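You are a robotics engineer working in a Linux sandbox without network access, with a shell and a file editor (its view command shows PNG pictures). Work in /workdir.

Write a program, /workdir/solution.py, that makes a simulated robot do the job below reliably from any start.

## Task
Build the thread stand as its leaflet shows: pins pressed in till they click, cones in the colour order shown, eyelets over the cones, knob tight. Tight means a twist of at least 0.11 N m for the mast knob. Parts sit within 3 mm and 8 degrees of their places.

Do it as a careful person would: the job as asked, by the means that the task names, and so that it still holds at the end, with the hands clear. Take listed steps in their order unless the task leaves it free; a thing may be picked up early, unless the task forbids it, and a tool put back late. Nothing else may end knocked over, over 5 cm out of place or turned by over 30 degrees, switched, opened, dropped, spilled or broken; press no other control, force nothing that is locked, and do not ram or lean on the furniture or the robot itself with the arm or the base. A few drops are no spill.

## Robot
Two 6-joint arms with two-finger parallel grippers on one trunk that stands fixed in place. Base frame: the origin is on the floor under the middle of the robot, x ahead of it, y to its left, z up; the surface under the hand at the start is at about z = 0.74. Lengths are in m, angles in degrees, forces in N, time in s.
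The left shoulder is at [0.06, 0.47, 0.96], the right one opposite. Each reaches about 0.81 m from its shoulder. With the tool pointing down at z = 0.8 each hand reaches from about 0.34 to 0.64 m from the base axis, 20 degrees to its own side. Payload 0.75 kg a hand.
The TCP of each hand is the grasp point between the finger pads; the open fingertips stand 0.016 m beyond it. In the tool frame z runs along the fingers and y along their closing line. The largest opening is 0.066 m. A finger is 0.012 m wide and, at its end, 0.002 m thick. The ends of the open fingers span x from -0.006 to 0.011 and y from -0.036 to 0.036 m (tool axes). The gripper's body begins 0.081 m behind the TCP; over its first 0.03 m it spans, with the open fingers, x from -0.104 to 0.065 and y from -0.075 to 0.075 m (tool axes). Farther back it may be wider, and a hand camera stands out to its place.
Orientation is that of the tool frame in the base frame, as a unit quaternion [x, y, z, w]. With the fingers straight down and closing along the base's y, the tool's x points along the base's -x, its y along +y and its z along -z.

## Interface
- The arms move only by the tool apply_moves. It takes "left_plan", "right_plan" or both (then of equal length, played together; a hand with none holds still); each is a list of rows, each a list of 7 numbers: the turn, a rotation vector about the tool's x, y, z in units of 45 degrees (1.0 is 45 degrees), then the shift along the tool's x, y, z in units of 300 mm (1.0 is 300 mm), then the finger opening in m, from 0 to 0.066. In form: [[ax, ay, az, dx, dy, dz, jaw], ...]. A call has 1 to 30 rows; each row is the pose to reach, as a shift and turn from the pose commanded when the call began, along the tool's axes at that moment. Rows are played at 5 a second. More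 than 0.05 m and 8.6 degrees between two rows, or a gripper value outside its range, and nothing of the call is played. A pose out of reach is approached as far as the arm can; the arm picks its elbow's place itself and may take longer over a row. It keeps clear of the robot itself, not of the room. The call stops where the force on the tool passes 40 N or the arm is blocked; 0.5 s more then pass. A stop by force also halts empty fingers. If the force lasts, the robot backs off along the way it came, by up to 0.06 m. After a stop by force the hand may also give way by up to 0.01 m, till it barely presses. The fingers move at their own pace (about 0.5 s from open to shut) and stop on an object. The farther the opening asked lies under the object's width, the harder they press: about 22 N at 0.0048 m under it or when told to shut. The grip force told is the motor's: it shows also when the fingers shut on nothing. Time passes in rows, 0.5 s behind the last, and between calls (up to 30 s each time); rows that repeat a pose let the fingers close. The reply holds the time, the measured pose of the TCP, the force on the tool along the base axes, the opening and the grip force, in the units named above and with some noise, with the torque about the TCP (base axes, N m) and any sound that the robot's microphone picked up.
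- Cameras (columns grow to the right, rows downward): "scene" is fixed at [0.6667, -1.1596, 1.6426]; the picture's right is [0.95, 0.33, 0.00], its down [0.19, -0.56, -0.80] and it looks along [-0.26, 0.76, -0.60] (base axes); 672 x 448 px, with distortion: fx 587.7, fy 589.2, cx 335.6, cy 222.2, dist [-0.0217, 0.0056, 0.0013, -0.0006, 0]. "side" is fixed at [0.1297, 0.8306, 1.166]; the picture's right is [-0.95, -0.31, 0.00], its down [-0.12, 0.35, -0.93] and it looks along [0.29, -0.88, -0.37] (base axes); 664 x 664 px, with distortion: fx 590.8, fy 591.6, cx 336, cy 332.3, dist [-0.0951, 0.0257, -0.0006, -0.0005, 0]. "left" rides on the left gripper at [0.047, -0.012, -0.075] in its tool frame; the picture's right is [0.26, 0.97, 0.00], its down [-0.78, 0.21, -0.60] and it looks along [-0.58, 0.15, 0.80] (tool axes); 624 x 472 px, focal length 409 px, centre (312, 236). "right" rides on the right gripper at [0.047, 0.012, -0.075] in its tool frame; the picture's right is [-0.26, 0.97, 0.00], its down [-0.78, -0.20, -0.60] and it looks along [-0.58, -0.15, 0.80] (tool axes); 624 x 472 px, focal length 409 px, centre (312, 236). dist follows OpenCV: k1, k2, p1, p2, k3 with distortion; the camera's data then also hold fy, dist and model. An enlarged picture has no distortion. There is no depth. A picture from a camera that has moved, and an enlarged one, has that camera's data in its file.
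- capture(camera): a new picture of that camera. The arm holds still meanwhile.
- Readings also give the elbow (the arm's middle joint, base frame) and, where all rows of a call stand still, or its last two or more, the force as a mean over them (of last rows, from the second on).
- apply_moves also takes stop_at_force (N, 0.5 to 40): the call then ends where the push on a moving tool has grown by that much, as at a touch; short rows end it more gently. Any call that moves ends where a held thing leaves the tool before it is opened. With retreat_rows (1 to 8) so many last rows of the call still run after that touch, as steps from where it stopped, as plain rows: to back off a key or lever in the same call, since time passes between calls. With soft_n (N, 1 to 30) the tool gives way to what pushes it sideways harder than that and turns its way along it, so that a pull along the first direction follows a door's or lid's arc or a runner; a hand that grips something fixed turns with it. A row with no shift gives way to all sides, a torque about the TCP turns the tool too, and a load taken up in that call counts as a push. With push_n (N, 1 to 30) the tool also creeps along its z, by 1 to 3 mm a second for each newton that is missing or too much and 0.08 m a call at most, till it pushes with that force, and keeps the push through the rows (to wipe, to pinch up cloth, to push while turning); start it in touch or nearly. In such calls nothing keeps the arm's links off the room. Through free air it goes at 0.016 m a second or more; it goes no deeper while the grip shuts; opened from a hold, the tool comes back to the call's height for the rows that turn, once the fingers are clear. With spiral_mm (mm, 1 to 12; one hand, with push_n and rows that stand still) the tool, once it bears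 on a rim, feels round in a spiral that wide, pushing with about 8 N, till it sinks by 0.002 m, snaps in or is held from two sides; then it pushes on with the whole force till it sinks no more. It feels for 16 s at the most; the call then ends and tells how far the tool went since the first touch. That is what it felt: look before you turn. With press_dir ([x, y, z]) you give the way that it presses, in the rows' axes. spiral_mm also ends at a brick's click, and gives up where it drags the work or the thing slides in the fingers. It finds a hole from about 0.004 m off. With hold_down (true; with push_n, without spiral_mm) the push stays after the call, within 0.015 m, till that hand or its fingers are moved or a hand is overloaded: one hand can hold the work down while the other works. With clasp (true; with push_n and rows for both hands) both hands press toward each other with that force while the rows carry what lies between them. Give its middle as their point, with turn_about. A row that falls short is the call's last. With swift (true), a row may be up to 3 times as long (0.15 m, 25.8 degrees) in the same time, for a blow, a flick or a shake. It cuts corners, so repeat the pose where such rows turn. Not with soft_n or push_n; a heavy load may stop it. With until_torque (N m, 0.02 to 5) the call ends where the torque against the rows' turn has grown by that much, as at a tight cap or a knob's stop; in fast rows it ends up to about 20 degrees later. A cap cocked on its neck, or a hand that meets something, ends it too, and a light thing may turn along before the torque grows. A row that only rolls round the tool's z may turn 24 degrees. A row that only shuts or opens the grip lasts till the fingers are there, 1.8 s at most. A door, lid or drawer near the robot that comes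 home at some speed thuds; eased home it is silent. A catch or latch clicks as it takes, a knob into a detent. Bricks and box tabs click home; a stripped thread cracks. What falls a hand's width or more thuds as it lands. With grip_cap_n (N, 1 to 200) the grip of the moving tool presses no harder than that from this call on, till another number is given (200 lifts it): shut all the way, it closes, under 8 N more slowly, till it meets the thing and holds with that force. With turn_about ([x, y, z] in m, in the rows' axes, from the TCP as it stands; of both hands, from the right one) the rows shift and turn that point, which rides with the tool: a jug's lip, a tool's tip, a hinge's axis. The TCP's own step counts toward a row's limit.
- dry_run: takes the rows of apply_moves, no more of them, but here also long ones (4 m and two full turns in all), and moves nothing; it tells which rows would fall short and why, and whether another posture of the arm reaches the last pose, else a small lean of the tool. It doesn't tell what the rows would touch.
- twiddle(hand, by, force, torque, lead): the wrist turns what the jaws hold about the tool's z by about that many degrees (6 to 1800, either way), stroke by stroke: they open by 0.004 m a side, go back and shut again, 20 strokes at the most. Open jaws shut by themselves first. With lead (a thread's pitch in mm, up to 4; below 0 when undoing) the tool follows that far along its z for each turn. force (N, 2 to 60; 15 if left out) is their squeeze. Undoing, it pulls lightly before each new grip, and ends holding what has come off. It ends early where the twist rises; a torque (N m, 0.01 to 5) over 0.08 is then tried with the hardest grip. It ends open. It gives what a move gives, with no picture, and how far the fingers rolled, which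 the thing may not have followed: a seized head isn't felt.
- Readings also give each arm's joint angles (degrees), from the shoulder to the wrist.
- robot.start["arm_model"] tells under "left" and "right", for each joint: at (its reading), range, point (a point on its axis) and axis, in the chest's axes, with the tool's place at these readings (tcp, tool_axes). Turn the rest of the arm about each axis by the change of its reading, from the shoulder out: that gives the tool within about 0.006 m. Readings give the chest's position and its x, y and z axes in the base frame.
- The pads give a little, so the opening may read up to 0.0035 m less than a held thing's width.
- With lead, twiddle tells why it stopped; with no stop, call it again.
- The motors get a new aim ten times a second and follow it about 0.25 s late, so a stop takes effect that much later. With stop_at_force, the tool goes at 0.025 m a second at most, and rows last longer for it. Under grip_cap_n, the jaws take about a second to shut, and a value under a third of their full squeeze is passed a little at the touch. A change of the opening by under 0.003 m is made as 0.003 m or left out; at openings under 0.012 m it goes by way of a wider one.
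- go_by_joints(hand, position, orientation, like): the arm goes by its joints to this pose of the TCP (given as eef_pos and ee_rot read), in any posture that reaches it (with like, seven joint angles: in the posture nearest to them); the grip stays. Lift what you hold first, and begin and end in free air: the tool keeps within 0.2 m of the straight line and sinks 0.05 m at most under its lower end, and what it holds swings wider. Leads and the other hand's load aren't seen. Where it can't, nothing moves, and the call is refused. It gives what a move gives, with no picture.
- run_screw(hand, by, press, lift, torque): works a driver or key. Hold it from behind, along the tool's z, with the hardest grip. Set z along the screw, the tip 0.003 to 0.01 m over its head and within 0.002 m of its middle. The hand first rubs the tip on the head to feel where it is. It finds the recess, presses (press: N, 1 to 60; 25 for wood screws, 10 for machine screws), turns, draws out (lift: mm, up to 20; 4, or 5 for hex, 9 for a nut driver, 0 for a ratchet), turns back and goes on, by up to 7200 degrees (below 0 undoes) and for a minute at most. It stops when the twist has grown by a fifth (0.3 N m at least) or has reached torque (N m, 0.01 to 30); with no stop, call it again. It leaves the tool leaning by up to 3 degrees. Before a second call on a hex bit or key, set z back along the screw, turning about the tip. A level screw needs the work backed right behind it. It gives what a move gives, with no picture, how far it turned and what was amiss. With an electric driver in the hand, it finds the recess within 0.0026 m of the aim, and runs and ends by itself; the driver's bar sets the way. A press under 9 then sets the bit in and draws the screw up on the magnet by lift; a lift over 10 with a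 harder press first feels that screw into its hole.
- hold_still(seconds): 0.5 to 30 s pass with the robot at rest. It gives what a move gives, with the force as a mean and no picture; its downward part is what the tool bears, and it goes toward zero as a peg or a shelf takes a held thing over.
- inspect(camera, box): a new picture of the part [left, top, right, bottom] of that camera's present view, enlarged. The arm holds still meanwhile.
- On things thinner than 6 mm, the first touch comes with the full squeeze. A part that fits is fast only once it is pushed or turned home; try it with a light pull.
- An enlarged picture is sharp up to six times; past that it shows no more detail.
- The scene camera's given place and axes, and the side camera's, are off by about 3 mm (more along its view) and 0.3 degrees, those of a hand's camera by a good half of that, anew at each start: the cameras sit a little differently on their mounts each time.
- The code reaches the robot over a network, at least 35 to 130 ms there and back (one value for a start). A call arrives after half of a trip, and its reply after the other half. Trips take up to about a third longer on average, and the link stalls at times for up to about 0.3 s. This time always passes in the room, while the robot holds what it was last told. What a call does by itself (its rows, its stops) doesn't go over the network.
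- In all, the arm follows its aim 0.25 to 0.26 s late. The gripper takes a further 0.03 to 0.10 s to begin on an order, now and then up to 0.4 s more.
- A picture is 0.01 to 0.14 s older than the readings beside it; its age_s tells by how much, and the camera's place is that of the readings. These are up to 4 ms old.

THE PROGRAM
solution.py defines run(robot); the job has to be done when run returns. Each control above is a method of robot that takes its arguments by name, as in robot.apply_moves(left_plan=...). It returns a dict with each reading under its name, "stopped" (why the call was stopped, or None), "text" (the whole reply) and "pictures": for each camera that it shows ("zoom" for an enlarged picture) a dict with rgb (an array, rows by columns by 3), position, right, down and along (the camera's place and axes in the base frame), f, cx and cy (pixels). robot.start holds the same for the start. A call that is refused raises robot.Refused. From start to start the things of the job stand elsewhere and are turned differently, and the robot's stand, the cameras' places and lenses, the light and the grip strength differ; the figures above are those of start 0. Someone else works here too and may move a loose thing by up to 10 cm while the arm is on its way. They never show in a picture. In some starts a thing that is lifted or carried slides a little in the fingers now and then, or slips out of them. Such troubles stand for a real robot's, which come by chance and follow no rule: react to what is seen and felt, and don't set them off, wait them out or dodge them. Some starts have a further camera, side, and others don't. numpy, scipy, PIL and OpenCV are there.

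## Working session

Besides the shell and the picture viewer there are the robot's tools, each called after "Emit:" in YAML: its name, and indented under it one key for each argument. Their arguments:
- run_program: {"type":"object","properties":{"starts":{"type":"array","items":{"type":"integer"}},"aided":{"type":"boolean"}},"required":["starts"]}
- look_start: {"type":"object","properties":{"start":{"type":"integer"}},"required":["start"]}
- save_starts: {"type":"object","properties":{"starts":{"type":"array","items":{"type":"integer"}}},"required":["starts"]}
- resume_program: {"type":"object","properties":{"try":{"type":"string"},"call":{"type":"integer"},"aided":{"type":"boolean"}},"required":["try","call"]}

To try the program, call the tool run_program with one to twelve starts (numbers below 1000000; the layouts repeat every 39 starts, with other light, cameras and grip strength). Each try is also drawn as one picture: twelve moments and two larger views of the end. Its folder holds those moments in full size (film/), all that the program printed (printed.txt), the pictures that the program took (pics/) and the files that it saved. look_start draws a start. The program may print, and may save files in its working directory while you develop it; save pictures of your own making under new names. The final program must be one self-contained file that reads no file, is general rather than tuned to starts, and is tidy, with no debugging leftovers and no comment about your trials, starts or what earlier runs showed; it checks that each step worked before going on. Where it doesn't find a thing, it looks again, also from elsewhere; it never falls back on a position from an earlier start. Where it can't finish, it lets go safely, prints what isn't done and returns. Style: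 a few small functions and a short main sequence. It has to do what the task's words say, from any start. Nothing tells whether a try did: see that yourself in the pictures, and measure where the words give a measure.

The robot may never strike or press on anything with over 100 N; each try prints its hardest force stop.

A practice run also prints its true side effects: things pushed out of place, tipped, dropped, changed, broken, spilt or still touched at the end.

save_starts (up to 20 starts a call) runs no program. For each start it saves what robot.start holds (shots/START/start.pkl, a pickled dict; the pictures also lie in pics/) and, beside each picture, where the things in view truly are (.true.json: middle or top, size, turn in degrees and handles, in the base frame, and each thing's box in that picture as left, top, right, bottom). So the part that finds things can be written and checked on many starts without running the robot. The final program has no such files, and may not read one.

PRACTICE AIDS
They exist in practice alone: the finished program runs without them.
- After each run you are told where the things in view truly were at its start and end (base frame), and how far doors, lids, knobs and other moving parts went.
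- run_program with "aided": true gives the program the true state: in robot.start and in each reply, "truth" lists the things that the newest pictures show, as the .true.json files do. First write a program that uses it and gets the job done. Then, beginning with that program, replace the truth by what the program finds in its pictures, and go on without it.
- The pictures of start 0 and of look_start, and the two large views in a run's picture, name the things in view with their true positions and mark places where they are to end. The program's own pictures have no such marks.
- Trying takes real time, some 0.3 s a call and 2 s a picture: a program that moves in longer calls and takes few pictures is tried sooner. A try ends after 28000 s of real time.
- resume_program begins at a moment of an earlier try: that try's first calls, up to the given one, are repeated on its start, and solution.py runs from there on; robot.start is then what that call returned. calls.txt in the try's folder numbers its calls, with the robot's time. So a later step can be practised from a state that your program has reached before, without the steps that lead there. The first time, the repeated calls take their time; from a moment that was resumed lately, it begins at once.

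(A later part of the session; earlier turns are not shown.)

```bash
cd /workdir && cat src/a_geometry.py src/b_shapes.py
```

```text
"""Builds the thread stand of the leaflet with two arms and their hand cameras."""
from contextlib import suppress
from copy import copy
from functools import cache
from itertools import product
from types import SimpleNamespace

import cv2
import numpy as np
from numpy.linalg import inv, norm
from scipy.spatial.distance import cdist
from scipy.spatial.transform import Rotation

DEG, MM = np.pi / 180, 1e-3
X, Y, Z = np.eye(3)
TABLE, OPEN = .74, .066


class Trouble(Exception):
    """A step did not work out."""


# ---------------------------------------------------------------- geometry

def shift(p):
    pose = np.tile(np.eye(4), np.shape(p)[:-1] + (1, 1))
    pose[..., :3, 3] = p
    return pose


def spin(axis, angle):
    i, j = (axis + 1) % 3, (axis + 2) % 3
    pose = np.tile(np.eye(4), np.shape(angle) + (1, 1))
    pose[..., i, i] = pose[..., j, j] = np.cos(angle)
    pose[..., j, i], pose[..., i, j] = np.sin(angle), -np.sin(angle)
    return pose


def twist(v):
    pose = shift(v[:3])
    pose[:3, :3] = cv2.Rodrigues(np.array(v[3:], float))[0]
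    return pose


def untwist(pose):
    return np.concatenate([pose[..., :3, 3], Rotation.from_matrix(pose[..., :3, :3]).as_rotvec()], -1)


def carry(pose, points):
    return points @ pose[..., :3, :3].swapaxes(-1, -2) + pose[..., None, :3, 3]


def unit(v):
    return v / np.maximum(norm(v, axis=-1, keepdims=True), 1e-12)


def heading(v):
    return np.arctan2(v[..., 1], v[..., 0])


def wrap(angle):
    return (angle + np.pi) % (2 * np.pi) - np.pi


def pointing(point, azimuth, tilt):
    """Tool pose at a point, with the fingers leaning from straight down toward an azimuth."""
    return shift(point) @ spin(2, azimuth) @ spin(1, np.pi - tilt)


def slopes(function, x, step=1e-5):
    here = function(x)
    return np.stack([(function(x + step * e) - here) / step for e in np.eye(len(x))], -1)


# -------------------------------------------------------------- kinematics

SHOULDERS = {'left': np.array([.06, .47, .96]), 'right': np.array([.06, -.47, .96])}
UPPER, FORE, HAND = np.array([.05955, 0, .3]), .3, .19974
LINKS = [(2, 0 * Z), (1, 0 * Z), (1, UPPER), (2, FORE * Z), (1, 0 * Z), (2, 0 * Z)]
CRANK = np.arctan2(UPPER[0], UPPER[2])
LOWEST, HIGHEST = np.array([[-150, -98, 33, -165, 10, -165], [150, 69.5, 172, 165, 121, 165]]) * DEG
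MASSES = [(1, .79, .75 * UPPER), (2, .32, .106 * Z), (3, .41, -.049 * Z), (4, .115, .047 * Z),
          (5, .74, np.array([-.019, 0, .105]))]


def chain(root, q):
    """Poses of the six joints and of the tool, from the pose of the shoulder."""
    poses = [root]
    for k, (axis, offset) in enumerate(LINKS):
        poses.append(poses[-1] @ shift(offset) @ spin(axis, q[..., k]))
    return poses[1:] + [poses[-1] @ shift(HAND * Z)]


def levers(poses, point):
    """How fast a point that rides with the tool moves with each joint."""
    return np.stack([np.cross(pose[..., :3, axis], point - pose[..., :3, 3])
                     for pose, (axis, _) in zip(poses, LINKS)], -1)


def weight_torques(q):
    poses, torques = chain(np.eye(4), q), np.zeros(np.shape(q))
    for link, mass, at in MASSES:
        centre = poses[link][..., :3, :3] @ at + poses[link][..., :3, 3]
        for k in range(1, link + 1):
            axis, lever = poses[k][..., :3, LINKS[k][0]], centre - poses[k][..., :3, 3]
            torques[..., k] += 9.81 * mass * (axis[..., 1] * lever[..., 0] - axis[..., 0] * lever[..., 1])
    return torques


def solve(root, tool):
    """Joint angles for tool poses; the elbow comes out straight where they are out of reach."""
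    tool = inv(root) @ tool
    wrist = tool[..., :3, 3] - HAND * tool[..., :3, 2]
    waist, upper = heading(wrist), norm(UPPER)
    bend = np.arccos(np.clip(((wrist ** 2).sum(-1) - upper ** 2 - FORE ** 2) / (2 * upper * FORE), -1, 1))
    lean = (np.arctan2(norm(wrist[..., :2], axis=-1), wrist[..., 2])
            - np.arctan2(FORE * np.sin(bend), upper + FORE * np.cos(bend)))
    rest = spin(1, -lean - bend) @ spin(2, -waist) @ tool
    return np.stack([waist, lean - CRANK, bend + CRANK, heading(rest[..., :, 2]),
                     np.arccos(np.clip(rest[..., 2, 2], -1, 1)), np.arctan2(rest[..., 2, 1], -rest[..., 2, 0])], -1)


def reachable(q):
    return ((q > LOWEST) & (q < HIGHEST)).all(-1)


# ------------------------------------------------------------------ belief

class Belief:
    """One Kalman filter over the arms' reading errors and the poses of all things."""

    def __init__(self):
        self.x, self.cov = np.zeros(0), np.zeros((0, 0))

    def add(self, sigmas):
        slots = len(self.x) + np.arange(len(sigmas))
        self.x, self.cov = np.pad(self.x, (0, len(slots))), np.pad(self.cov, (0, len(slots)))
        self.fade(slots, sigmas)
        return slots

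    def fade(self, slots, sigmas, keep=0.):
        """Forgets these values, or all but a share of them."""
        self.x[slots] *= keep
        self.cov[slots] *= keep
        self.cov[:, slots] *= keep
        self.cov[slots, slots] += (1 - keep ** 2) * np.square(sigmas)

    def predict(self, pose_of, slots):
        """A pose that depends on these values, its slopes and its covariance."""
        def varied(values):
            x = self.x.copy()
            x[slots] = values
            return untwist(inv(pose) @ pose_of(x))
        pose, jacobian = pose_of(self.x), np.zeros((6, len(self.x)))
        jacobian[:, slots] = slopes(varied, self.x[slots])
        return pose, jacobian, jacobian @ self.cov @ jacobian.T + np.diag(np.repeat([.1 * MM, .02 * DEG], 3) ** 2)

    def correct(self, jacobian, before, change, after):
        gain = self.cov @ jacobian.T @ inv(before)
        self.x += gain @ change
        self.cov -= gain @ (before - after) @ gain.T
        self.cov = (self.cov + self.cov.T) / 2


# ------------------------------------------------------------------ shapes
# An edge point is a row of five vectors: its place, its direction, the normals of the two faces that
# meet there, and the way in which the colour changes on leaving the thing (zero where any way will do).

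ANY, DARK = np.zeros(3), np.ones(3) / 3
COOL = np.array([1, -.5, -.5])


def edge_rows(*columns):
    return np.stack(np.broadcast_arrays(*columns), -2).reshape(-1, 5, 3)


def around(count, offset=0.):
    angle = (np.arange(count) + offset) * 2 * np.pi / count
    return np.stack([np.cos(angle), np.sin(angle), 0 * angle], -1)


def stroke(a, b, spacing):
    count = int(np.clip(norm(b - a, axis=-1).max() / spacing, 2, 36))
    return a + np.multiply.outer((np.arange(count) + .5) / count, b - a)


def lathe(profile, tint, at=(0, 0, 0), foot=True):
    """Edges and bulk of a round body, from its (radius, height) pairs in mm, bottom up."""
    (r, z), at = np.array(profile).T * MM, np.array(at) * MM
    faces = np.r_[[[0, -1]], unit(np.c_[np.diff(z), -np.diff(r)]), [[0, 1]]]
    edges = []
    for k in range(not foot, len(r)):
        out = around(int(np.clip(r[k] / (.4 * MM), 14, 56)))
        below, above = (out * a + Z * b for a, b in faces[k:k + 2])
        edges.append(edge_rows(at + out * r[k] + Z * z[k], np.cross(Z, out), below, above, tint))
    for k in range(len(r) - 1):
        a, b = (at + around(60) * r[i] + Z * z[i] for i in (k, k + 1))
        sides = (around(60, half) * faces[k + 1, 0] + Z * faces[k + 1, 1] for half in (-.5, .5))
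        edges.append(edge_rows(stroke(a, b, 2.5 * MM), unit(b - a), *sides, tint))
    bulk = [[*(at + Z * (z[k] + z[k + 1]) / 2), 0, 0, (z[k + 1] - z[k]) / 2, max(r[k:k + 2])] for k in range(len(r) - 1)]
    return np.concatenate(edges), bulk, []


def block(low, high, tint, foot=True):
    """Edges and bulk of a box between two corners in mm."""
    middle, half = (np.add(high, low) * MM / 2, np.subtract(high, low) * MM / 2)
    edges = []
    for k, a, b in product(range(3), (-1, 1), (-1, 1)):
        along, first, second = np.roll(np.eye(3), -k, 0) * [[1], [a], [b]]
        if foot or (first + second)[2] >= 0:
            centre = middle + (first + second) * half
            edges.append(edge_rows(stroke(centre - along * half, centre + along * half, 3 * MM), along, first, second, tint))
    return np.concatenate(edges), [[*middle, *half, 0]], []


def hole(at, size, square=False, tint=DARK):
    """The rim of a hole in a top face; its half width and place are in mm."""
    out = around(4 if square else 16)
    along = np.cross(Z, out)
    rim = stroke(out - along, out + along, .45) if square else out
    probes = (at + np.r_[around(6) * (size + 3.5), [0 * Z]]) * MM if tint is DARK else []
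    return edge_rows((at + rim * size) * MM, along, Z + out * 1e-3, 0 * Z, tint), [], probes


class Shape:
    """A part's edges, its bulk as rounded boxes, its dark holes and its colour against the table's."""

    def __init__(self, *pieces, paint=(0, 0, 0)):
        self.edges, self.bulk, self.holes = (np.array([row for piece in pieces for row in piece[k]]) for k in range(3))
        self.span, self.paint = norm(self.edges[:, 0], axis=1).max(), np.array(paint)
        self.round = all(row[6] for row in self.bulk)

    def outline(self, eye):
        """Places, directions, outward directions and tints of the edge points that face an eye."""
        place, along, first, second, tint = self.edges.transpose(1, 0, 2)
        facing = [((eye - place) * face).sum(1) > 0 for face in (first, second)]
        crease = facing[0] & facing[1] & ((first * second).sum(1) < .5)
        keep = (facing[0] != facing[1]) | crease
        outward = np.where(second.any(1)[:, None], first + second, first * [1, 1, 0])
        return place[keep], along[keep], unit(outward[keep]), (tint * ~crease[:, None])[keep]

    def distance(self, points):
        gap = np.abs(points[..., None, :] - self.bulk[:, :3]) - self.bulk[:, 3:6]
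        side = norm(np.maximum(gap[..., :2], 0), axis=-1) + np.minimum(gap[..., :2].max(-1), 0) - self.bulk[:, 6]
        return (np.hypot(np.maximum(side, 0), np.maximum(gap[..., 2], 0))
                + np.minimum(np.maximum(side, gap[..., 2]), 0)).min(-1)

    def hides(self, eye, points):
        """Whether the bulk lies between an eye and each point."""
        half = self.bulk[:, 3:6] + .9 * self.bulk[:, 6:] * (X + Y) - .5 * MM
        rays = (eye - points)[:, None] + 1e-9
        middle, reach = (self.bulk[:, :3] - points[:, None]) / rays, np.abs(half / rays)
        return (np.maximum((middle - reach).max(-1), .01) < np.minimum((middle + reach).min(-1), 1)).any(-1)


def cone(paint):
    return Shape(lathe([(24.8, 4), (27.8, 16), (21.5, 96), (13, 104)], ANY, foot=False),
                 lathe([(11.5, 104), (11.3, 110)], ANY, foot=False), hole((0, 0, 110), 8.8), paint=paint)


ROW = (129, 43, -43, -129)
HOLES = [np.array([0, y, 22]) for y in ROW]
SOCKET, PEG = np.array([60, 0, 22]), np.array([60, -129, 22])
BASE = Shape(block((-42, -170, 0), (78, 170, 22), COOL, foot=False), hole(SOCKET, 6.1, square=True),
             *(hole(at, 4.1) for at in HOLES), lathe([(2.5, 0), (2.5, 18)], ANY, PEG, foot=False), paint=(.04, -.12, -.06))
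RACK = Shape(block((-35, -122, 0), (35, 122, 33.5), -COOL, foot=False), paint=(-.2, .27, .27))
PIN = Shape(lathe([(2.5, 0), (4, 1.5), (4, 101.5), (2.5, 103)], ANY))
PAD = Shape(lathe([(29, 0), (29, 7.2), (28, 8)], DARK), hole((0, 0, 8), 5.5, tint=ANY), paint=(-.95, -.03, -.12))
HOLDER = Shape(lathe([(21, 0), (17.7, 33), (15.4, 37)], COOL), hole((0, 0, 37), 4.5), paint=(-.24, -.69, -.27))
BOBBIN = Shape(lathe([(10.5, 0), (10.5, 9)], ANY), hole((0, 0, 9), 3.1), paint=(-.18, -.02, -.08))
MAST = Shape(block((-6, -6, 0), (6, 6, 199), ANY), block((-4, -4, 199), (4, 4, 211), ANY, foot=False),
             lathe([(3, 211), (3, 222.8), (1.8, 224)], ANY, foot=False))
CONES = {'pink': cone((.08, .38, -.2)), 'red': cone((-.56, 1.23, -.16)), 'purple': cone((-.32, .33, -.69)),
         'cream': cone((.22, .02, .05))}
BAR = Shape(block((-9, -140, 0), (9, 140, 12), -DARK, foot=False), hole((0, 0, 12), 4.3, square=True),
            *(block((-53, y - 4, 0), (-9, y + 4, 4.4), -DARK, foot=False) for y in ROW),
            *(lathe([(6.7, 0), (6.7, 4.8)], -COOL, (-60, y, 0)) for y in ROW), paint=(.26, -.02, -.065))
KNOB = Shape(lathe([(12.2, 3), (12.2, 13.2)], DARK), hole((0, 0, 13.2), 3.3, tint=ANY), paint=(-.85, -.04, -.1))
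LEAFLET = Shape((block((0, -210, 0), (.1, 210, 297), ANY)[0], block((0, -210, 0), (90, 210, 297), ANY)[1], []))
UNSEEN = Shape(block((450, -700, 0), (850, 700, 250), ANY), block((200, -700, 0), (850, 700, 120), ANY))
SURROUNDINGS = Shape(block((370, -900, 0), (600, 900, 255), ANY), block((-250, 580, 0), (400, 900, 130), ANY),
                     block((80, 580, 0), (400, 900, 280), ANY))

# A finger's corners from the tip to the root, and its carriage; y counts from half the opening.
FINGER = np.array([[-1.3, .6, 16], [8.6, .6, 16], [8.6, 2.1, 16], [-1.3, 2.1, 16],
                   [-21.4, 5.7, -41.4], [19.3, 5.7, -41.4], [19.3, 30.2, -41.4], [-21.4, 30.2, -41.4]]) * MM
FINGERTIP, FINGER_PAD = np.array([[5.5, 0, 15], [3, 0, 5]]) * MM
CARRIAGE = np.array(list(product((-24, 22), (4, 50), (-48, -70)))) * MM


def open_fingers():
    """The edges of the open fingers as their own camera sees them."""
    pieces = []
    for side, (first, second, share) in product((-1, 1), [(0, 1, 1), (0, 4, .6), (2, 6, .4)]):
        corners = (FINGER + Y * OPEN / 2) * [1, side, 1]
        a, b = corners[first], corners[first] + share * (corners[second] - corners[first])
        eye = unit([.047, 0, -.075] - a)
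        out = np.cross(eye, unit(b - a))
        out *= np.sign(out @ (a - corners.mean(0)))
        pieces.append((edge_rows(stroke(a, b, MM), unit(b - a), .1 * out + eye, .1 * out - eye, DARK), [], []))
    return Shape(*pieces)
```

```bash
cd /workdir && cat src/c_vision.py
```

```text
# ------------------------------------------------------------------ vision

TONES = np.array([[1, 3, 0], [1, -3, 3], [1, 0, -3]], np.float32) / 3


def camera_pose(picture):
    pose = shift(picture['position'])
    pose[:3, :3] = Rotation.from_matrix(np.transpose([picture[k] for k in ('right', 'down', 'along')])).as_matrix()
    return pose


class Thing:
    """A part whose pose is estimated: in the room, on another thing or in a hand."""

    def __init__(self, cell, name, shape):
        self.cell, self.belief, self.name, self.shape = cell, cell.belief, name, shape
        self.slots, self.origin, self.parent = cell.belief.add(np.zeros(6)), shift(-Z), None
        self.placed = False
        cell.things.append(self)

    def suppose(self, pose, sigmas, parent=None):
        """Starts afresh from a pose that may be off by so many mm and degrees along its parent's axes."""
        self.origin, self.parent = (inv(parent.pose()) @ pose if parent else pose), parent
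        self.belief.fade(self.slots, np.repeat([MM, DEG], 3) * sigmas)

    def loosen(self, sigmas):
        """Allows for a move by so many mm and degrees since the thing was last seen."""
        self.belief.cov[self.slots, self.slots] += (np.repeat([MM, DEG], 3) * sigmas) ** 2

    @property
    def known(self):
        return self.origin[2, 3] > -1

    @property
    def squash(self):
        """The share of its width that a felt pad keeps between the fingers."""
        return min((self.parent.gap + 2.5 * MM) / .058, 1) if self.shape is PAD and isinstance(self.parent, Arm) else 1

    def ancestry(self):
        """The places in the belief on which the pose depends."""
        return np.r_[self.slots, self.parent.ancestry()] if self.parent else self.slots

    def local(self, x=None):
        pivot = FINGERTIP if isinstance(self.parent, Arm) else self.origin[:3, 3]
        return shift(pivot) @ twist((self.belief.x if x is None else x)[self.slots]) @ shift(-pivot) @ self.origin

    def pose(self, x=None):
        return self.parent.pose(x) @ self.local(x) if self.parent else self.local(x)

    def point(self, at=(0, 0, 0)):
        return carry(self.pose(), np.array([at]) * MM)[0]


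class View:
    """A picture of a hand camera."""

    def __init__(self, arm, picture):
        self.arm, self.rgb = arm, picture['rgb']
        self.image = cv2.GaussianBlur(self.rgb.astype(np.float32), (0, 0), .8)
        self.f, self.centre = picture['f'], np.array([picture['cx'], picture['cy']]) - .5
        self.size = np.array(self.rgb.shape[1::-1])
        self.q, self.gap = solve(arm.read_root, camera_pose(picture) @ inv(arm.read_mount)), arm.gap
        self.other_hand = body(arm.other, arm.other.joints(), arm.other.gap, loaded=False)
        self.mask_fingers()

    def mask_fingers(self):
        self.clear = np.ones(self.rgb.shape[:2], np.uint8)
        for side, part in product((-1, 1), (FINGER, CARRIAGE)):
            corners = self.pixels(carry(inv(self.arm.mount()), (part + Y * self.gap / 2) * [1, side, 1]))
            cv2.fillConvexPoly(self.clear, cv2.convexHull(np.clip(corners, -2e4, 2e4).astype(np.int32)), 0)
        self.clear = cv2.erode(self.clear, np.ones((3, 3), np.uint8), iterations=int(self.f / 100))

    def camera(self, x=None):
        return self.arm.pose(x, self.q) @ self.arm.mount(x)

    def pixels(self, points):
        return points[..., :2] / np.maximum(points[..., 2:], 2 * MM) * self.f + self.centre

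    def enlarged(self, point, half):
        """A new picture of the part that reaches so far round a point."""
        at = carry(inv(self.camera()), point[None])[0]
        size = self.size * np.clip(2 * half * self.f / abs(at[2]) / self.size[1], 1 / 6, .99)
        corner = np.clip(self.pixels(at) - size / 2, 0, self.size - size - .01)
        return self.arm.snap([*corner, *(corner + size)])

    def sample(self, image, uv):
        flat = uv.astype(np.float32).reshape(-1, max(uv.shape[-2], 1), 2)
        values = cv2.remap(image, flat, None, cv2.INTER_LINEAR) if flat.size else np.zeros(0)
        return values.reshape(uv.shape[:-1] + image.shape[2:])

    def tones(self, uv):
        """Lightness and two hues at these pixels, against those of the table."""
        return np.log(self.sample(self.image, uv) + 6) @ TONES - self.arm.table_tone

    def on_level(self, z):
        """A grid of the picture's clear pixels, and where their rays meet a level."""
        camera, uv = self.camera(), np.argwhere(self.clear[::4, ::4])[:, ::-1] * 4
        rays = (uv - self.centre) / self.f @ camera[:3, :2].T + camera[:3, 2]
        return uv, camera[:3, 3] + rays * (z - camera[2, 3]) / np.minimum(rays[:, 2:], -.01)

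    def shows(self, points, but=()):
        """Which points, in the camera's frame, are in the picture with nothing known before them."""
        uv, camera = self.pixels(points), self.camera()
        seen = (self.sample(self.clear, uv) > 0) & ((uv > 3) & (uv < self.size - 4)).all(1)
        seen[seen] = in_sight(self.arm.cell, camera[:3, 3], carry(camera, points[seen]), self.other_hand, but)
        return seen

    def edges(self, thing, pose):
        """A thing's edge points in view: in its own frame, in pixels, their normals and their tints."""
        place, along, outward, tint = thing.shape.outline(inv(pose)[:3, 3])
        place = place * [1, thing.squash, 1]
        uv, ahead, outside = (self.pixels(carry(pose, place + 1e-4 * step)) for step in (0, along, outward))
        normal = unit(ahead - uv) @ [[0, 1], [-1, 0]]
        normal *= np.sign(((outside - uv) * normal).sum(1))[:, None]
        seen = self.shows(carry(pose, place), [thing])
        return place[seen], uv[seen], normal[seen], tint[seen]


def in_sight(cell, eye, points, balls, but=()):
    """Which points an eye sees past some balls and the known things."""
    rays, centres = unit(points - eye), balls[0] - eye
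    along = np.clip(rays @ centres.T, 0, norm(points - eye, axis=1)[:, None])
    seen = ((centres ** 2).sum(1) - 2 * along * (rays @ centres.T) + along ** 2 > (1.15 * balls[1]) ** 2).all(1)
    for thing in cell.parts:
        if thing not in but and thing.known and seen.any():
            back = inv(thing.pose())
            seen[seen] = ~thing.shape.hides(carry(back, eye[None])[0], carry(back, points[seen]))
    return seen


def contrast(change, tint):
    return np.where(tint.any(-1), (change * tint).sum(-1), norm(change, axis=-1) / 3 ** .5)


def rough_fit(view, thing, pose, root):
    """Tries poses over the likely range; returns the best, in standard deviations, and the step in pixels."""
    place, uv, normal, tint = (a[::len(a) // 150 + 1] for a in view.edges(thing, pose))
    moves = slopes(lambda w: view.pixels(carry(pose @ twist(root @ w), place)), np.zeros(6))
    _, spans, ways = np.linalg.svd((moves * normal[..., None]).sum(1), full_matrices=False)
    spans = 3.5 * spans[:4] / np.sqrt(len(uv) / 2)
    step = next(s for s in 1.5 * 1.15 ** np.arange(60) if np.prod(2 * np.round(spans / s) + 1) < 12000)
    trials = np.array(list(product(*(np.arange(-round(s / step), round(s / step) + 1) * step * 3.5 / s for s in spans))))
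    trials = trials[norm(trials, axis=1) < 4] @ ways[:4]
    image = cv2.GaussianBlur(view.image, (0, 0), .45 * step)
    at = uv + (moves @ trials.T).transpose(2, 0, 1)
    strength = contrast(view.sample(image, at + .8 * step * normal) - view.sample(image, at - .8 * step * normal), tint)
    score = (np.tanh(strength / 12) * view.sample(view.clear, at)).mean(1) - .004 * (trials ** 2).sum(1)
    return trials[score.argmax()], step


def nearest_edges(view, uv, normal, tint, reach):
    """For each point, how far along its normal the picture's edge lies, and how sure that is."""
    steps = np.arange(-reach - 1, reach + 2)[:, None]
    profile = sum(view.sample(view.image, (uv + k * normal @ [[0, 1], [-1, 0]])[:, None] + steps * normal[:, None])
                  for k in (-1, 0, 1)) / 3
    strength = contrast((profile[:, 2:] - profile[:, :-2]) / 2, tint[:, None])
    best = np.clip((strength * np.exp(-.7 * (steps[1:-1, 0] / reach) ** 2)).argmax(1), 1, 2 * reach - 1)
    a, b, c = (strength[np.arange(len(uv)), best + k] for k in (-1, 0, 1))
    offset = best - reach + np.clip((a - c) / 2 / np.minimum(a - 2 * b + c, -1e-6), -1, 1)
    return offset, np.clip((b - 1) / 3, 0, 1) * (b >= np.maximum(a, c))


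def align(view, thing, pose, spread):
    """Fits a thing to a picture: the change of its pose, its new covariance and the share of edges met."""
    root = np.linalg.cholesky(spread)
    if len(view.edges(thing, pose)[0]) < 12:
        return None, None, 0
    w, step = rough_fit(view, thing, pose, root)
    slack = np.hypot(.5, .12 * MM * view.f / norm(pose[:3, 3]))
    for reach in np.ceil(np.geomspace(max(2.5 * step, 4 * slack), 4 * slack, 5)).astype(int):
        place, uv, normal, tint = view.edges(thing, pose @ twist(root @ w))
        if len(uv) < 12:
            return None, None, 0
        miss, sure = nearest_edges(view, uv, normal, tint, reach)
        rates = slopes(lambda v: (view.pixels(carry(pose @ twist(root @ v), place)) * normal).sum(1), w)
        for scale in (1, .5, .3):
            weight = sure / (1 + (miss / (scale * reach)) ** 2) ** 2 / slack ** 2 * min(1, 60 / len(uv))
            certainty = rates.T @ (rates * weight[:, None]) + np.eye(6)
            change = np.linalg.solve(certainty, rates.T @ (weight * miss) - w)
            w, miss = w + change, miss - rates @ change
    met = sure * (np.abs(miss) < 3 * slack)
    TRACE(view, uv + normal * (rates @ change)[:, None], met, w)  # dev
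    return root @ w, root @ inv(certainty) @ root.T, met.mean() * (norm(w) < 6)


def measure(view, thing, least=.45):
    """Corrects the belief by how a thing shows in a picture; gives the share of its edges met, if enough."""
    slots = np.union1d(view.arm.ancestry(), thing.ancestry())
    pose, jacobian, spread = thing.belief.predict(lambda x: inv(view.camera(x)) @ thing.pose(x), slots)
    change, after, share = align(view, thing, pose, spread)
    NOTE(thing, share, change, after, least)  # dev
    if share >= least:
        thing.belief.correct(jacobian, spread, change, after)
    return share * (share >= least)


def calibrate(arm, views):
    """Finds how a camera sits on its hand, from where it shows the open fingers, and how it shows the table."""
    view, fingers = copy(views[0]), SimpleNamespace(shape=open_fingers(), squash=1)
    view.image, view.shows = np.max([v.image for v in views], 0), lambda points, _: points[:, 2] > 0
    view.clear = np.ones_like(view.clear)
    pose, jacobian, spread = arm.belief.predict(lambda x: inv(arm.mount(x)), arm.mount_slots)
    change, after, share = align(view, fingers, pose, spread)
    fingers.name = 'fingers'; NOTE(fingers, share, change, after, .6)  # dev
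    if share > .6:
        arm.belief.correct(jacobian, spread, change, after + np.diag(np.repeat([.4 * MM, .1 * DEG], 3) ** 2))
    tones = []
    for view in views:
        view.mask_fingers()
        uv, spots = view.on_level(TABLE)
        tones.append(view.tones(uv)[(np.abs(spots[:, :2] - [.44, 0]) < [.15, .55]).all(1)])
    arm.table_tone = np.median(np.concatenate(tones), 0)


def probes(shape, rest, random):
    """Points inside a resting thing, on the table around it and in its holes."""
    cloud = random.uniform(-1, 1, (60000, 3)) * (shape.span + .02)
    inside = carry(rest, cloud[shape.distance(cloud) < -2 * MM])
    cloud *= X + Y
    gap = np.min([shape.distance(carry(inv(rest), cloud + Z * z)) for z in (4 * MM, 20 * MM)], 0)
    holes = carry(rest, shape.holes) if len(shape.holes) == 7 and rest[2, 2] > .9 else np.zeros((0, 3))
    return np.r_[inside[:24], cloud[np.argsort(np.abs(gap - 5 * MM - .1 * shape.span))[:21]], holes]


def likeness(view, shape, points, spots):
    """How well a picture bears out that a thing rests at each spot (x, y, turn), and how much of it it would show."""
    back, marks = inv(view.camera()), np.zeros((2, len(spots)))
    places = spots * (X + Y) + TABLE * Z
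    near = view.sample(view.clear, view.pixels(carry(back, places[:, None] + shape.span * around(5)))).any(1)
    near |= view.sample(view.clear, view.pixels(carry(back, places + points[-1, 2] * Z))) > 0
    if near.any():
        poses = (back @ shift(places[near]) @ spin(2, spots[near, 2])).astype(np.float32)
        uv = view.pixels(carry(poses, points.astype(np.float32)))
        seen, found = view.sample(view.clear, uv), view.tones(uv)
        lights = np.sort(np.where(seen[:, 24:45], found[:, 24:45, 0], 9), 1)
        found[..., 0] -= lights[np.arange(len(uv)), seen[:, 24:45].sum(1) // 2, None]
        body = np.exp(-(((found[:, :24] - shape.paint) / ([.35, .08, .08] + .25 * np.abs(shape.paint))) ** 2).sum(-1))
        ring = np.exp(-((found[:, 24:45] / [.35, .07, .07]) ** 2).sum(-1))
        hole = np.clip(1.5 * (np.sort(found[:, 45:-1, 0])[:, 1] - found[:, -1, 0]), .15, 1) if len(points) > 45 else 1
        shown = seen[:, :24].mean(1) * np.sqrt(seen[:, 24:45].mean(1)) * seen[:, 45:].all(1)
        marks[:, near] = (body * seen[:, :24]).mean(1) * np.sqrt((ring * seen[:, 24:45]).mean(1)) * hole * (shown > 0), shown
    return marks


def sightings(cell, views, shape, rest, middle, reach):
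    """Poses, likeliest first, at which a thing of this shape may rest within reach of a point of the table."""
    def score(spots):
        borne_out, shown = sum(likeness(view, shape, points, spots) for view in views)
        return borne_out / (shown + .5)

    points, pool = probes(shape, rest, cell.random), np.zeros((1, 3))
    for view in views:
        spots = view.on_level(TABLE + points[-1, 2])[1]
        spots[:, 2] = cell.random.uniform(-np.pi, np.pi, len(spots))
        spots = np.r_[spots[(np.abs(spots[:, :2] - middle[:2]) < reach).all(1)], pool[:1]]
        pool = np.r_[pool, spots[np.argsort(-likeness(view, shape, points, spots)[0])[:200]]]
    spots = apart(pool, score(pool), .1 * shape.span + 2 * MM)[:80]
    for size in np.geomspace(.15 * shape.span, MM, 8):
        steps = cell.random.normal(0, size, (12, len(spots), 3)) * [1, 1, 1 / shape.span]
        trials = spots + steps * (np.arange(12) > 0)[:, None, None]
        scores = score(trials.reshape(-1, 3)).reshape(12, -1)
        spots = trials[scores.argmax(0), np.arange(len(spots))]
    spots = apart(spots, scores.max(0), .02)
    SIGHT(np.c_[score(spots), spots] if len(spots) else [])  # dev
    return [shift([x, y, TABLE]) @ spin(2, turn) @ rest for x, y, turn in spots]


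def apart(spots, scores, distance):
    """The spots that score, best first, without those near a better one."""
    spots = spots[np.argsort(-scores)[:(scores > .03).sum()]]
    return spots[~np.tril(cdist(spots[:, :2], spots[:, :2]) < distance, -1).any(1)]
```

```bash
cd /workdir && cat src/d_arm.py src/e_plan.py src/f_cell.py
```

```text
# -------------------------------------------------------------------- arms

STIFFNESS = np.array([43, 380, 380, 76, 100, 10.4])
FRICTION = np.array([.26, .2, .48, .14, .13, .35]) * DEG
DRIFT = np.full(6, .04 * DEG)


def fill(low, high, radius):
    """Balls (x, y, z, radius) that fill a box given in mm."""
    rows = [np.linspace(a + radius, b - radius, int(np.ceil((b - a - 2 * radius) / (1.5 * radius))) + 1)
            for a, b in zip(low, high)]
    return np.array([[*p, radius] for p in product(*rows)]) * MM


FINGER_BALLS = np.r_[np.array([[3.7 - .08 * d + x * (3 + .15 * d), 1.3 + .29 * d, 16 - d, 1.6 + .2 * d] for x in (-1, 0, 1)
                               for d in (1.5, 5, 10, 16, 24, 34, 46, 58)]) * MM, fill((-26, 2, -74), (24, 48, -48), 13)]
HAND_BALLS = np.r_[fill((-30, -77, -96), (30, 77, -68), 14), fill((-38, -36, -235), (34, 36, -90), 36),
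                   fill((-116, -27, -131), (-36, 27, -85), 16), fill((40, -24, -92), (66, 24, -68), 11)]


class Arm:
    """One arm. Its joint angles are the true ones as far as they are known, unless called readings."""

    def __init__(self, cell, side):
        robot, belief = cell.robot, cell.belief
        self.cell, self.robot, self.belief, self.side = cell, robot, belief, side
        self.shoulder, self.read_root = SHOULDERS[side], shift(SHOULDERS[side])
        self.signs = np.array([1, 1, 1, 1, 1, 1] if side == 'right' else [-1, 1, 1, -1, 1, -1])
        self.offset_slots, self.drift_slots = belief.add(np.full(6, 1.5 * DEG)), belief.add(DRIFT)
        self.flex_slots = belief.add(np.array([0, .05, .15, .2, .3, .2]) * DEG)
        self.mount_slots = belief.add(np.repeat([2 * MM, .2 * DEG], 3))
        self.root_slots = belief.add([0, 3 * MM, 4 * MM, .25 * DEG, .25 * DEG, 0])
        self.jaw, self.table_tone = OPEN, np.zeros(3)
        self.take(robot.start)
        self.read_mount = inv(self.read_pose) @ camera_pose(robot.start['pictures'][side])
        self.aim, self.doubt = self.reading - self.sag(self.reading), np.full(6, 30.)

    def take(self, reply):
        self.reply, self.gap = reply, reply[self.side + '_finger_gap']
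        self.read_pose = shift(reply[self.side + '_eef_pos'])
        self.read_pose[:3, :3] = Rotation.from_quat(reply[self.side + '_ee_rot']).as_matrix()
        q = np.delete(reply[self.side + '_joint angles'], 2) * DEG * self.signs
        poses = chain(self.read_root, q)
        self.reading = q + np.linalg.pinv(levers(poses, poses[-1][:3, 3])) @ (self.read_pose - poses[-1])[:3, 3]
        self.force = np.array(reply.get(self.side + '_mean force', reply[self.side + '_contact_force']))

    @property
    def held(self):
        return next((thing for thing in self.cell.parts if thing.parent is self), None)

    def ancestry(self):
        return np.arange(self.offset_slots[0], self.root_slots[-1] + 1)

    def error(self, q, x=None):
        x = self.belief.x if x is None else x
        return x[self.offset_slots] + x[self.drift_slots] + x[self.flex_slots] * weight_torques(q)

    def joints(self, x=None, reading=None):
        reading = self.reading if reading is None else reading
        return reading + self.error(reading, x)

    def root(self, x=None):
        return self.read_root @ twist((self.belief.x if x is None else x)[self.root_slots])

    def mount(self, x=None):
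        return self.read_mount @ twist((self.belief.x if x is None else x)[self.mount_slots])

    def pose(self, x=None, reading=None):
        return chain(self.root(x), self.joints(x, reading))[-1]

    def sag(self, q):
        return weight_torques(q) / STIFFNESS

    def friction(self, q):
        return FRICTION + np.abs(self.sag(q)) * [0, .43, 0, 0, 0, 0]

    def send(self, aims, **options):
        """Plays the motors' aims as rows; tells whether nothing stopped them."""
        for first in range(0, len(aims), 30):
            part = aims[first:first + 30]
            steps = untwist(inv(chain(self.read_root, self.aim)[-1]) @ chain(self.read_root, part)[-1])
            rows = np.c_[steps[:, 3:] / (45 * DEG), steps[:, :3] / .3, np.full(len(part), self.jaw)]
            before, self.aim = self.reading, part[-1].copy()
            self.take(self.robot.apply_moves(**{self.side + '_plan': rows.tolist()}, **options))
            self.belief.fade(self.drift_slots, DRIFT, np.exp(-norm(self.reading - before) / .4))
            self.doubt += .15 + 8 * norm(self.reading - before)
            if self.reply['stopped'] or 'push_n' in options:
                self.aim, self.doubt = self.reading.copy(), np.full(6, 30.)
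            if self.reply['stopped']:
                SHOW(self, 'STOPPED')  # dev
                return False
        return True

    def follow(self, *legs, push=0 * Z, free=True, **options):
        """Moves along legs of (joint angles, pace), making up for sag and friction, pushing with a force."""
        aims, start = [self.aim], self.reading
        for path, pace in legs:
            wanted = np.vstack([start, path - self.error(path - self.error(path))])
            wanted = in_rows(wanted, pace)
            ways = np.tanh(np.diff(wanted, axis=0) / (.015 * DEG))
            aims += [*(wanted[1:] - self.sag(wanted[1:]) + ways * self.friction(wanted[1:]))]
            aims, start = aims + aims[-1:] * (pace > .1), wanted[-1]
        poses = chain(self.read_root, start)
        aims = np.array(aims) + np.outer(np.arange(len(aims)) > 0, push @ levers(poses, poses[-1][:3, 3]) / STIFFNESS)
        arrived = self.send(in_rows(aims, 1.15, thin=False)[1:], **options)
        LAG(self, wanted, ways, arrived and free)  # dev
        if arrived and free:
            self.learn(ways[-1], pace < .1)
        return arrived

    def learn(self, ways, slow):
        """Corrects where the motors are thought to aim by where the joints came to rest."""
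        lag, friction = self.reading - self.sag(self.reading) - self.aim, self.friction(self.reading)
        dragged = (np.abs(ways) > .9) & slow
        surprise = np.where(dragged, lag + ways * friction, lag - np.clip(lag, -1.3 * friction, 1.3 * friction))
        gain = self.doubt / (self.doubt + 1)
        self.aim, self.doubt = self.aim + gain * surprise, np.where(dragged, gain, self.doubt)

    def line(self, goal, start=None):
        """Joint angles along the straight way to a tool pose."""
        start = self.pose() if start is None else start
        step = untwist(inv(start) @ goal)
        count = int(max(norm(step[:3]) / .01, norm(step[3:]) / (3 * DEG))) + 1
        return solve(self.root(), np.array([start @ twist(step * (k + 1) / count) for k in range(count)]))

    def slide(self, goal, pace=.6, **options):
        return self.follow((self.line(goal), pace), **options)

    def settle(self, goal, within, at=0 * Z, tries=4, legs=()):
        """Eases down to a pose, all joints on the move, until a point of the tool is near enough to its place."""
        q, above = solve(self.root(), np.array([goal, shift(5 * MM * Z) @ goal]))
        run_up = above - np.where(q - above > -.02 * DEG, .35, -.35) * DEG
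        for _ in range(tries):
            self.follow(*legs, (run_up, .6), (np.linspace(run_up, q, 2)[1:], .075))
            miss, legs = carry(goal - self.pose(), at[None])[0], ()
            SHOW(self, 'settle', goal)  # dev
            if norm(miss[:2]) < within[0] and abs(miss[2]) < within[1]:
                return True
        return False

    def grip(self, opening, **options):
        self.jaw = float(np.clip(opening, 0, OPEN))
        self.send(np.array([self.aim]), **options)

    def snap(self, box=None):
        if box is None:
            return View(self, self.robot.capture(camera=self.side)['pictures'][self.side])
        return View(self, self.robot.inspect(camera=self.side, box=[float(v) for v in box])['pictures']['zoom'])


def in_rows(path, pace, thin=True):
    """Spreads a path of joint angles into steps that one row may take."""
    tools = chain(np.eye(4), path)[-1]
    steps = untwist(inv(tools[:-1]) @ tools[1:])
    sizes = np.maximum.reduce([norm(steps[:, :3], axis=1) / .04, norm(steps[:, 3:], axis=1) / (7 * DEG),
                               np.abs(np.diff(path, axis=0)).max(1) / (7 * DEG)]) / pace + 1e-9
    marks = np.r_[0, np.cumsum(sizes if thin else np.ceil(sizes))]
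    at = np.linspace(0, marks[-1], int(np.ceil(marks[-1])) + 1)
    return np.stack([np.interp(at, marks, column) for column in path.T], -1)


# ---------------------------------------------------------------- planning

FOREARM_BALLS = np.array([[0, 0, z, .04] for z in np.arange(0, .31, .05)])
ROOM = .025


def balls_of(thing):
    """Balls that fill a held thing, in the tool's frame."""
    balls = np.concatenate([fill((c - h) / MM, (c + h) / MM, np.clip(h.min() / MM, 4, 14)) for c, h in
                            ((row[:3], np.maximum(row[3:6] + row[6] * (X + Y), 4 * MM)) for row in thing.shape.bulk)])
    balls = balls[thing.shape.distance(balls[:, :3]) < -.25 * balls[:, 3]]
    return np.c_[carry(thing.local(), balls[:, :3]), balls[:, 3]]


def body(arm, q, opening, loaded=True):
    """Centres and radii of balls that fill the forearm and hand, with what it holds."""
    fingers = [(FINGER_BALLS + [0, opening / 2, 0, 0]) * [1, side, 1, 1] for side in (-1, 1)]
    hand = np.concatenate([HAND_BALLS, *fingers] + ([balls_of(arm.held)] if arm.held and loaded else []))
    poses = chain(arm.root(), q)
    return (np.concatenate([carry(poses[-1], hand[:, :3]), carry(poses[2], FOREARM_BALLS[:, :3])], -2),
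            np.r_[hand[:, 3], FOREARM_BALLS[:, 3]])


def gaps(arm, q, opening, skip=(), loaded=True):
    """How far each ball of the arm stays from all that is known, up to a limit, and the balls' radii."""
    centres, sizes = body(arm, q, opening, loaded)
    radii = np.broadcast_to(sizes, centres.shape[:-1])
    gap = np.minimum(centres[..., 2] - TABLE - radii, 2 * ROOM)
    for thing in arm.cell.things:
        if thing.parent is not arm and thing not in skip:
            pose = thing.pose()
            near = ((centres - pose[:3, 3]) ** 2).sum(-1) < (thing.shape.span + radii + 2 * ROOM) ** 2
            gap[near] = np.minimum(gap[near], thing.shape.distance(carry(inv(pose), centres[near])) - radii[near])
    others, widths = body(arm.other, arm.other.joints(), arm.other.gap, loaded=False)
    near = (np.abs(centres - (others.max(0) + others.min(0)) / 2) < np.ptp(others, axis=0) / 2 + .12).all(-1)
    gap[near] = np.minimum(gap[near], (cdist(centres[near], others) - widths).min(1) - radii[near])
    return gap, sizes


def clearance(arm, q):
    return gaps(arm, q, max(arm.gap, arm.jaw))[0].min(-1)


def travel(a, b):
    return norm((a - b) * [.55, .55, .4, .2, .25, .15], axis=-1)


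def route(arm, goal, count=200):
    """Legs of a way to a goal on which nothing is touched, through two random postures at most."""
    @cache
    def free(a, b):
        q = np.linspace(nodes[a], nodes[b], int(costs[a, b] / .012))
        needed = np.minimum((end_room - 3 * MM + .12 * travel(q[:, None], ends)).min(1), ROOM)
        return (clearance(arm, q) > needed).all()

    ends, random = np.array([arm.joints(), goal]), arm.cell.random
    end_room, blend = clearance(arm, ends), np.clip(random.uniform(-.5, 1.5, (count, 1)), 0, 1)
    offsets = random.uniform((-.2, -.1, 0), (.03, .2, .3), (count, 3)) * random.uniform(.15, 1, (count, 1))
    tools = shift(offsets * np.sign(arm.shoulder)) @ chain(arm.root(), ends[0] + blend * (goal - ends[0]))[-1]
    spots = solve(arm.root(), tools)
    spots = spots[reachable(spots)]
    nodes = np.r_[ends, spots[clearance(arm, spots) > ROOM]]
    costs = travel(nodes[:, None], nodes) + .05 * (1 - np.eye(len(nodes)))
    for a, b in zip(*np.unravel_index(np.argsort(costs[:, :1] + costs + costs[1], None), costs.shape)):
        if all(start == end or free(start, end) for start, end in [(0, a), (b, 1), (a, b)]):
            path = nodes[list(dict.fromkeys([0, a, b, 1]))]
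            return [(np.linspace(start, end, 12)[1:], 1.) for start, end in zip(path, path[1:])]
        if free.cache_info().misses > 4 * count:
            break
    raise Trouble(f'no free way for the {arm.side} arm')


def go(arm, tool):
    if not arm.follow(*route(arm, solve(arm.root(), tool))):
        raise Trouble(f'the {arm.side} arm was stopped on its way')


# -------------------------------------------------------------------- cell

class Cell:
    """The two arms and all that is known of the things before them."""

    def __init__(self, robot):
        self.robot, self.belief, self.things, self.random = robot, Belief(), [], np.random.default_rng(0)
        self.arms = left, right = Arm(self, 'left'), Arm(self, 'right')
        left.other, right.other = right, left
        self.base, self.rack = Thing(self, 'base', BASE), Thing(self, 'rack', RACK)
        self.leaflet, self.mast = Thing(self, 'leaflet', LEAFLET), Thing(self, 'mast', MAST)
        self.pins, self.pads, self.holders = ([Thing(self, name, shape) for _ in HOLES] for name, shape in
                                              [('pin', PIN), ('felt pad', PAD), ('cone holder', HOLDER)])
        self.cones = [Thing(self, f'{colour} cone', shape) for colour, shape in CONES.items()]
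        self.bobbin, self.bar = Thing(self, 'bobbin', BOBBIN), Thing(self, 'guide bar', BAR)
        self.knob = Thing(self, 'knob', KNOB)
        self.parts, self.rest = list(self.things), Thing(self, 'the rest', UNSEEN)
        self.rest.suppose(shift(TABLE * Z), 0)

    def vacant(self, points, but=None):
        """How far these points of the table lie from all things that are known."""
        points = points * (X + Y) + (TABLE + 5 * MM) * Z
        return np.min([thing.shape.distance(carry(inv(thing.pose()), points))
                       for thing in self.parts if thing is not but], 0)


def adopt(thing, views, poses, sigmas, least=.5, parent=None):
    """Takes for a thing the pose that the pictures bear out best; tells whether any is good enough."""
    belief, outcomes = thing.belief, [(.15, thing.origin, thing.parent, thing.belief.x, thing.belief.cov)]
    for pose in poses:
        belief.x, belief.cov = outcomes[0][3].copy(), outcomes[0][4].copy()
        thing.suppose(pose, sigmas, parent)
        counts = np.array([len(view.edges(thing, inv(view.camera()) @ pose)[0]) for view in views])
        order = np.argsort(-counts * thing.cell.random.uniform(.6, 1, len(views)))[:(counts > .4 * counts.max()).sum()]
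        shares = np.array([measure(views[k], thing, least) for k in order])
        outcomes.append(((np.maximum(shares, .25) - least).sum(), thing.origin, parent, belief.x, belief.cov))
    best = max(outcomes, key=lambda outcome: outcome[0])
    ADOPT(thing, outcomes)  # dev
    _, thing.origin, thing.parent, belief.x, belief.cov = best
    return best is not outcomes[0]


def seek(things, views, middle, reach):
    """Finds like things that stand on the table within reach of a point; gives those that were not found."""
    cell, shape, missing = things[0].cell, things[0].shape, []
    poses, slack = sightings(cell, views, shape, np.eye(4), middle, reach), 4 + 70 * shape.span * (not shape.round)
    for thing in things:
        poses = [pose for pose in poses if cell.vacant(pose[None, :3, 3], thing) > 5 * MM]
        tried = poses[:4] + [pose @ spin(2, np.pi) for pose in poses[:2] if not shape.round]
        if not adopt(thing, views, tried, (slack, slack, .2, .05, .05, 5 * (not shape.round))):
            missing.append(thing)
    return missing


# ------------------------------------------------------------------ survey

OUTLOOKS = [(.44, 60, -15, -50), (.5, 30, 5, 50), (.37, 60, -15, 25), (.3, 50, -15, 25), (.44, 30, -5, -50),
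            (.22, 40, -15, -25), (.44, -20, -15, 50), (.3, -10, -5, 25), (.22, 0, -15, 0)]


def outlook(arm, reach, azimuth, tilt, turn):
    inward = -np.sign(arm.shoulder[1]) * DEG
    return pointing((shift(arm.shoulder) @ spin(2, azimuth * inward) @ [reach, 0, .11, 1])[:3],
                    (azimuth + turn) * inward, tilt * DEG)


def park(arm):
    tool = outlook(arm, *OUTLOOKS[-1])
    if norm(tool - arm.pose()) > .1:
        go(arm, tool)


def park_both(first):
    with suppress(Trouble):
        park(first)
    park(first.other)
    park(first)


def look_round(arm, variety):
    """Pictures from high over an arm's half of the table."""
    views = []
    for spot in OUTLOOKS:
        with suppress(Trouble):
            go(arm, outlook(arm, *(spot + variety * arm.cell.random.uniform(-1, 1, 4) * [.03, 8, 5, 25])))
            views.append(arm.snap())
    return views


def find_base(cell, views):
    poses = sightings(cell, views, BASE, np.eye(4), np.array([.47, 0, 0]), (.2, .25))[:5]
    poses = [pose if pose[0, 0] > 0 else pose @ shift(.036 * X) @ spin(2, np.pi) for pose in poses]
    return adopt(cell.base, views, poses, (25, 25, .2, .02, .02, 4), .6)


def find_leaflet(cell, views):
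    poses = [cell.base.pose() @ shift([x, y, .005]) @ spin(1, 30 * DEG) for x in (.12, .16) for y in (-.09, -.03, .03, .09)]
    return adopt(cell.leaflet, views, poses, (15, 20, 1, .1, .3, 4))


def find_rods(cell, views):
    """Finds the mast at one end of the rack, and so the pins beside it."""
    ends = [cell.rack.pose() @ spin(2, turn) for turn in (0, np.pi)]
    if not adopt(cell.mast, views, [end @ shift([0, -.1, .004]) for end in ends], (1, 1, .3, .5, .5, 1.5), .35, cell.rack):
        return False
    end = min(ends, key=lambda end: (inv(end) @ cell.mast.pose())[1, 3])
    for k, pin in enumerate(cell.pins):
        pin.suppose(end @ shift([0, .1 - .05 * k, .004]), (.7, .7, .3, .7, .7, 0), cell.rack)
    return True


def recognise(cell, views):
    """Looks in the pictures for all that is not yet known; gives the names of what is still missing."""
    if not (cell.base.known or find_base(cell, views)):
        return ['base']
    if not cell.leaflet.known:
        find_leaflet(cell, views)
    for kind in [cell.holders, [cell.bar], [cell.rack], *([cone] for cone in cell.cones), cell.pads, [cell.knob], [cell.bobbin]]:
        if unknown := [thing for thing in kind if not thing.known]:
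            seek(unknown, views, cell.base.point((30, 0, 0)), (.3, .6))
    if cell.rack.known and not cell.mast.known:
        find_rods(cell, views)
    return [thing.name for thing in cell.things if not thing.known]


def survey(cell):
    park(cell.arms[1])
    views = []
    for variety in (0, 1, 1):
        for arm in cell.arms:
            views += look_round(arm, variety)
            if not variety:
                calibrate(arm, [view for view in views if view.arm is arm])
        if not (missing := recognise(cell, views)):
            cell.rest.shape = SURROUNDINGS
            cell.rest.suppose(cell.base.pose(), 0)
            return views
        print('missing', missing)  # dev
    raise Trouble('not found: ' + ', '.join(missing))
```

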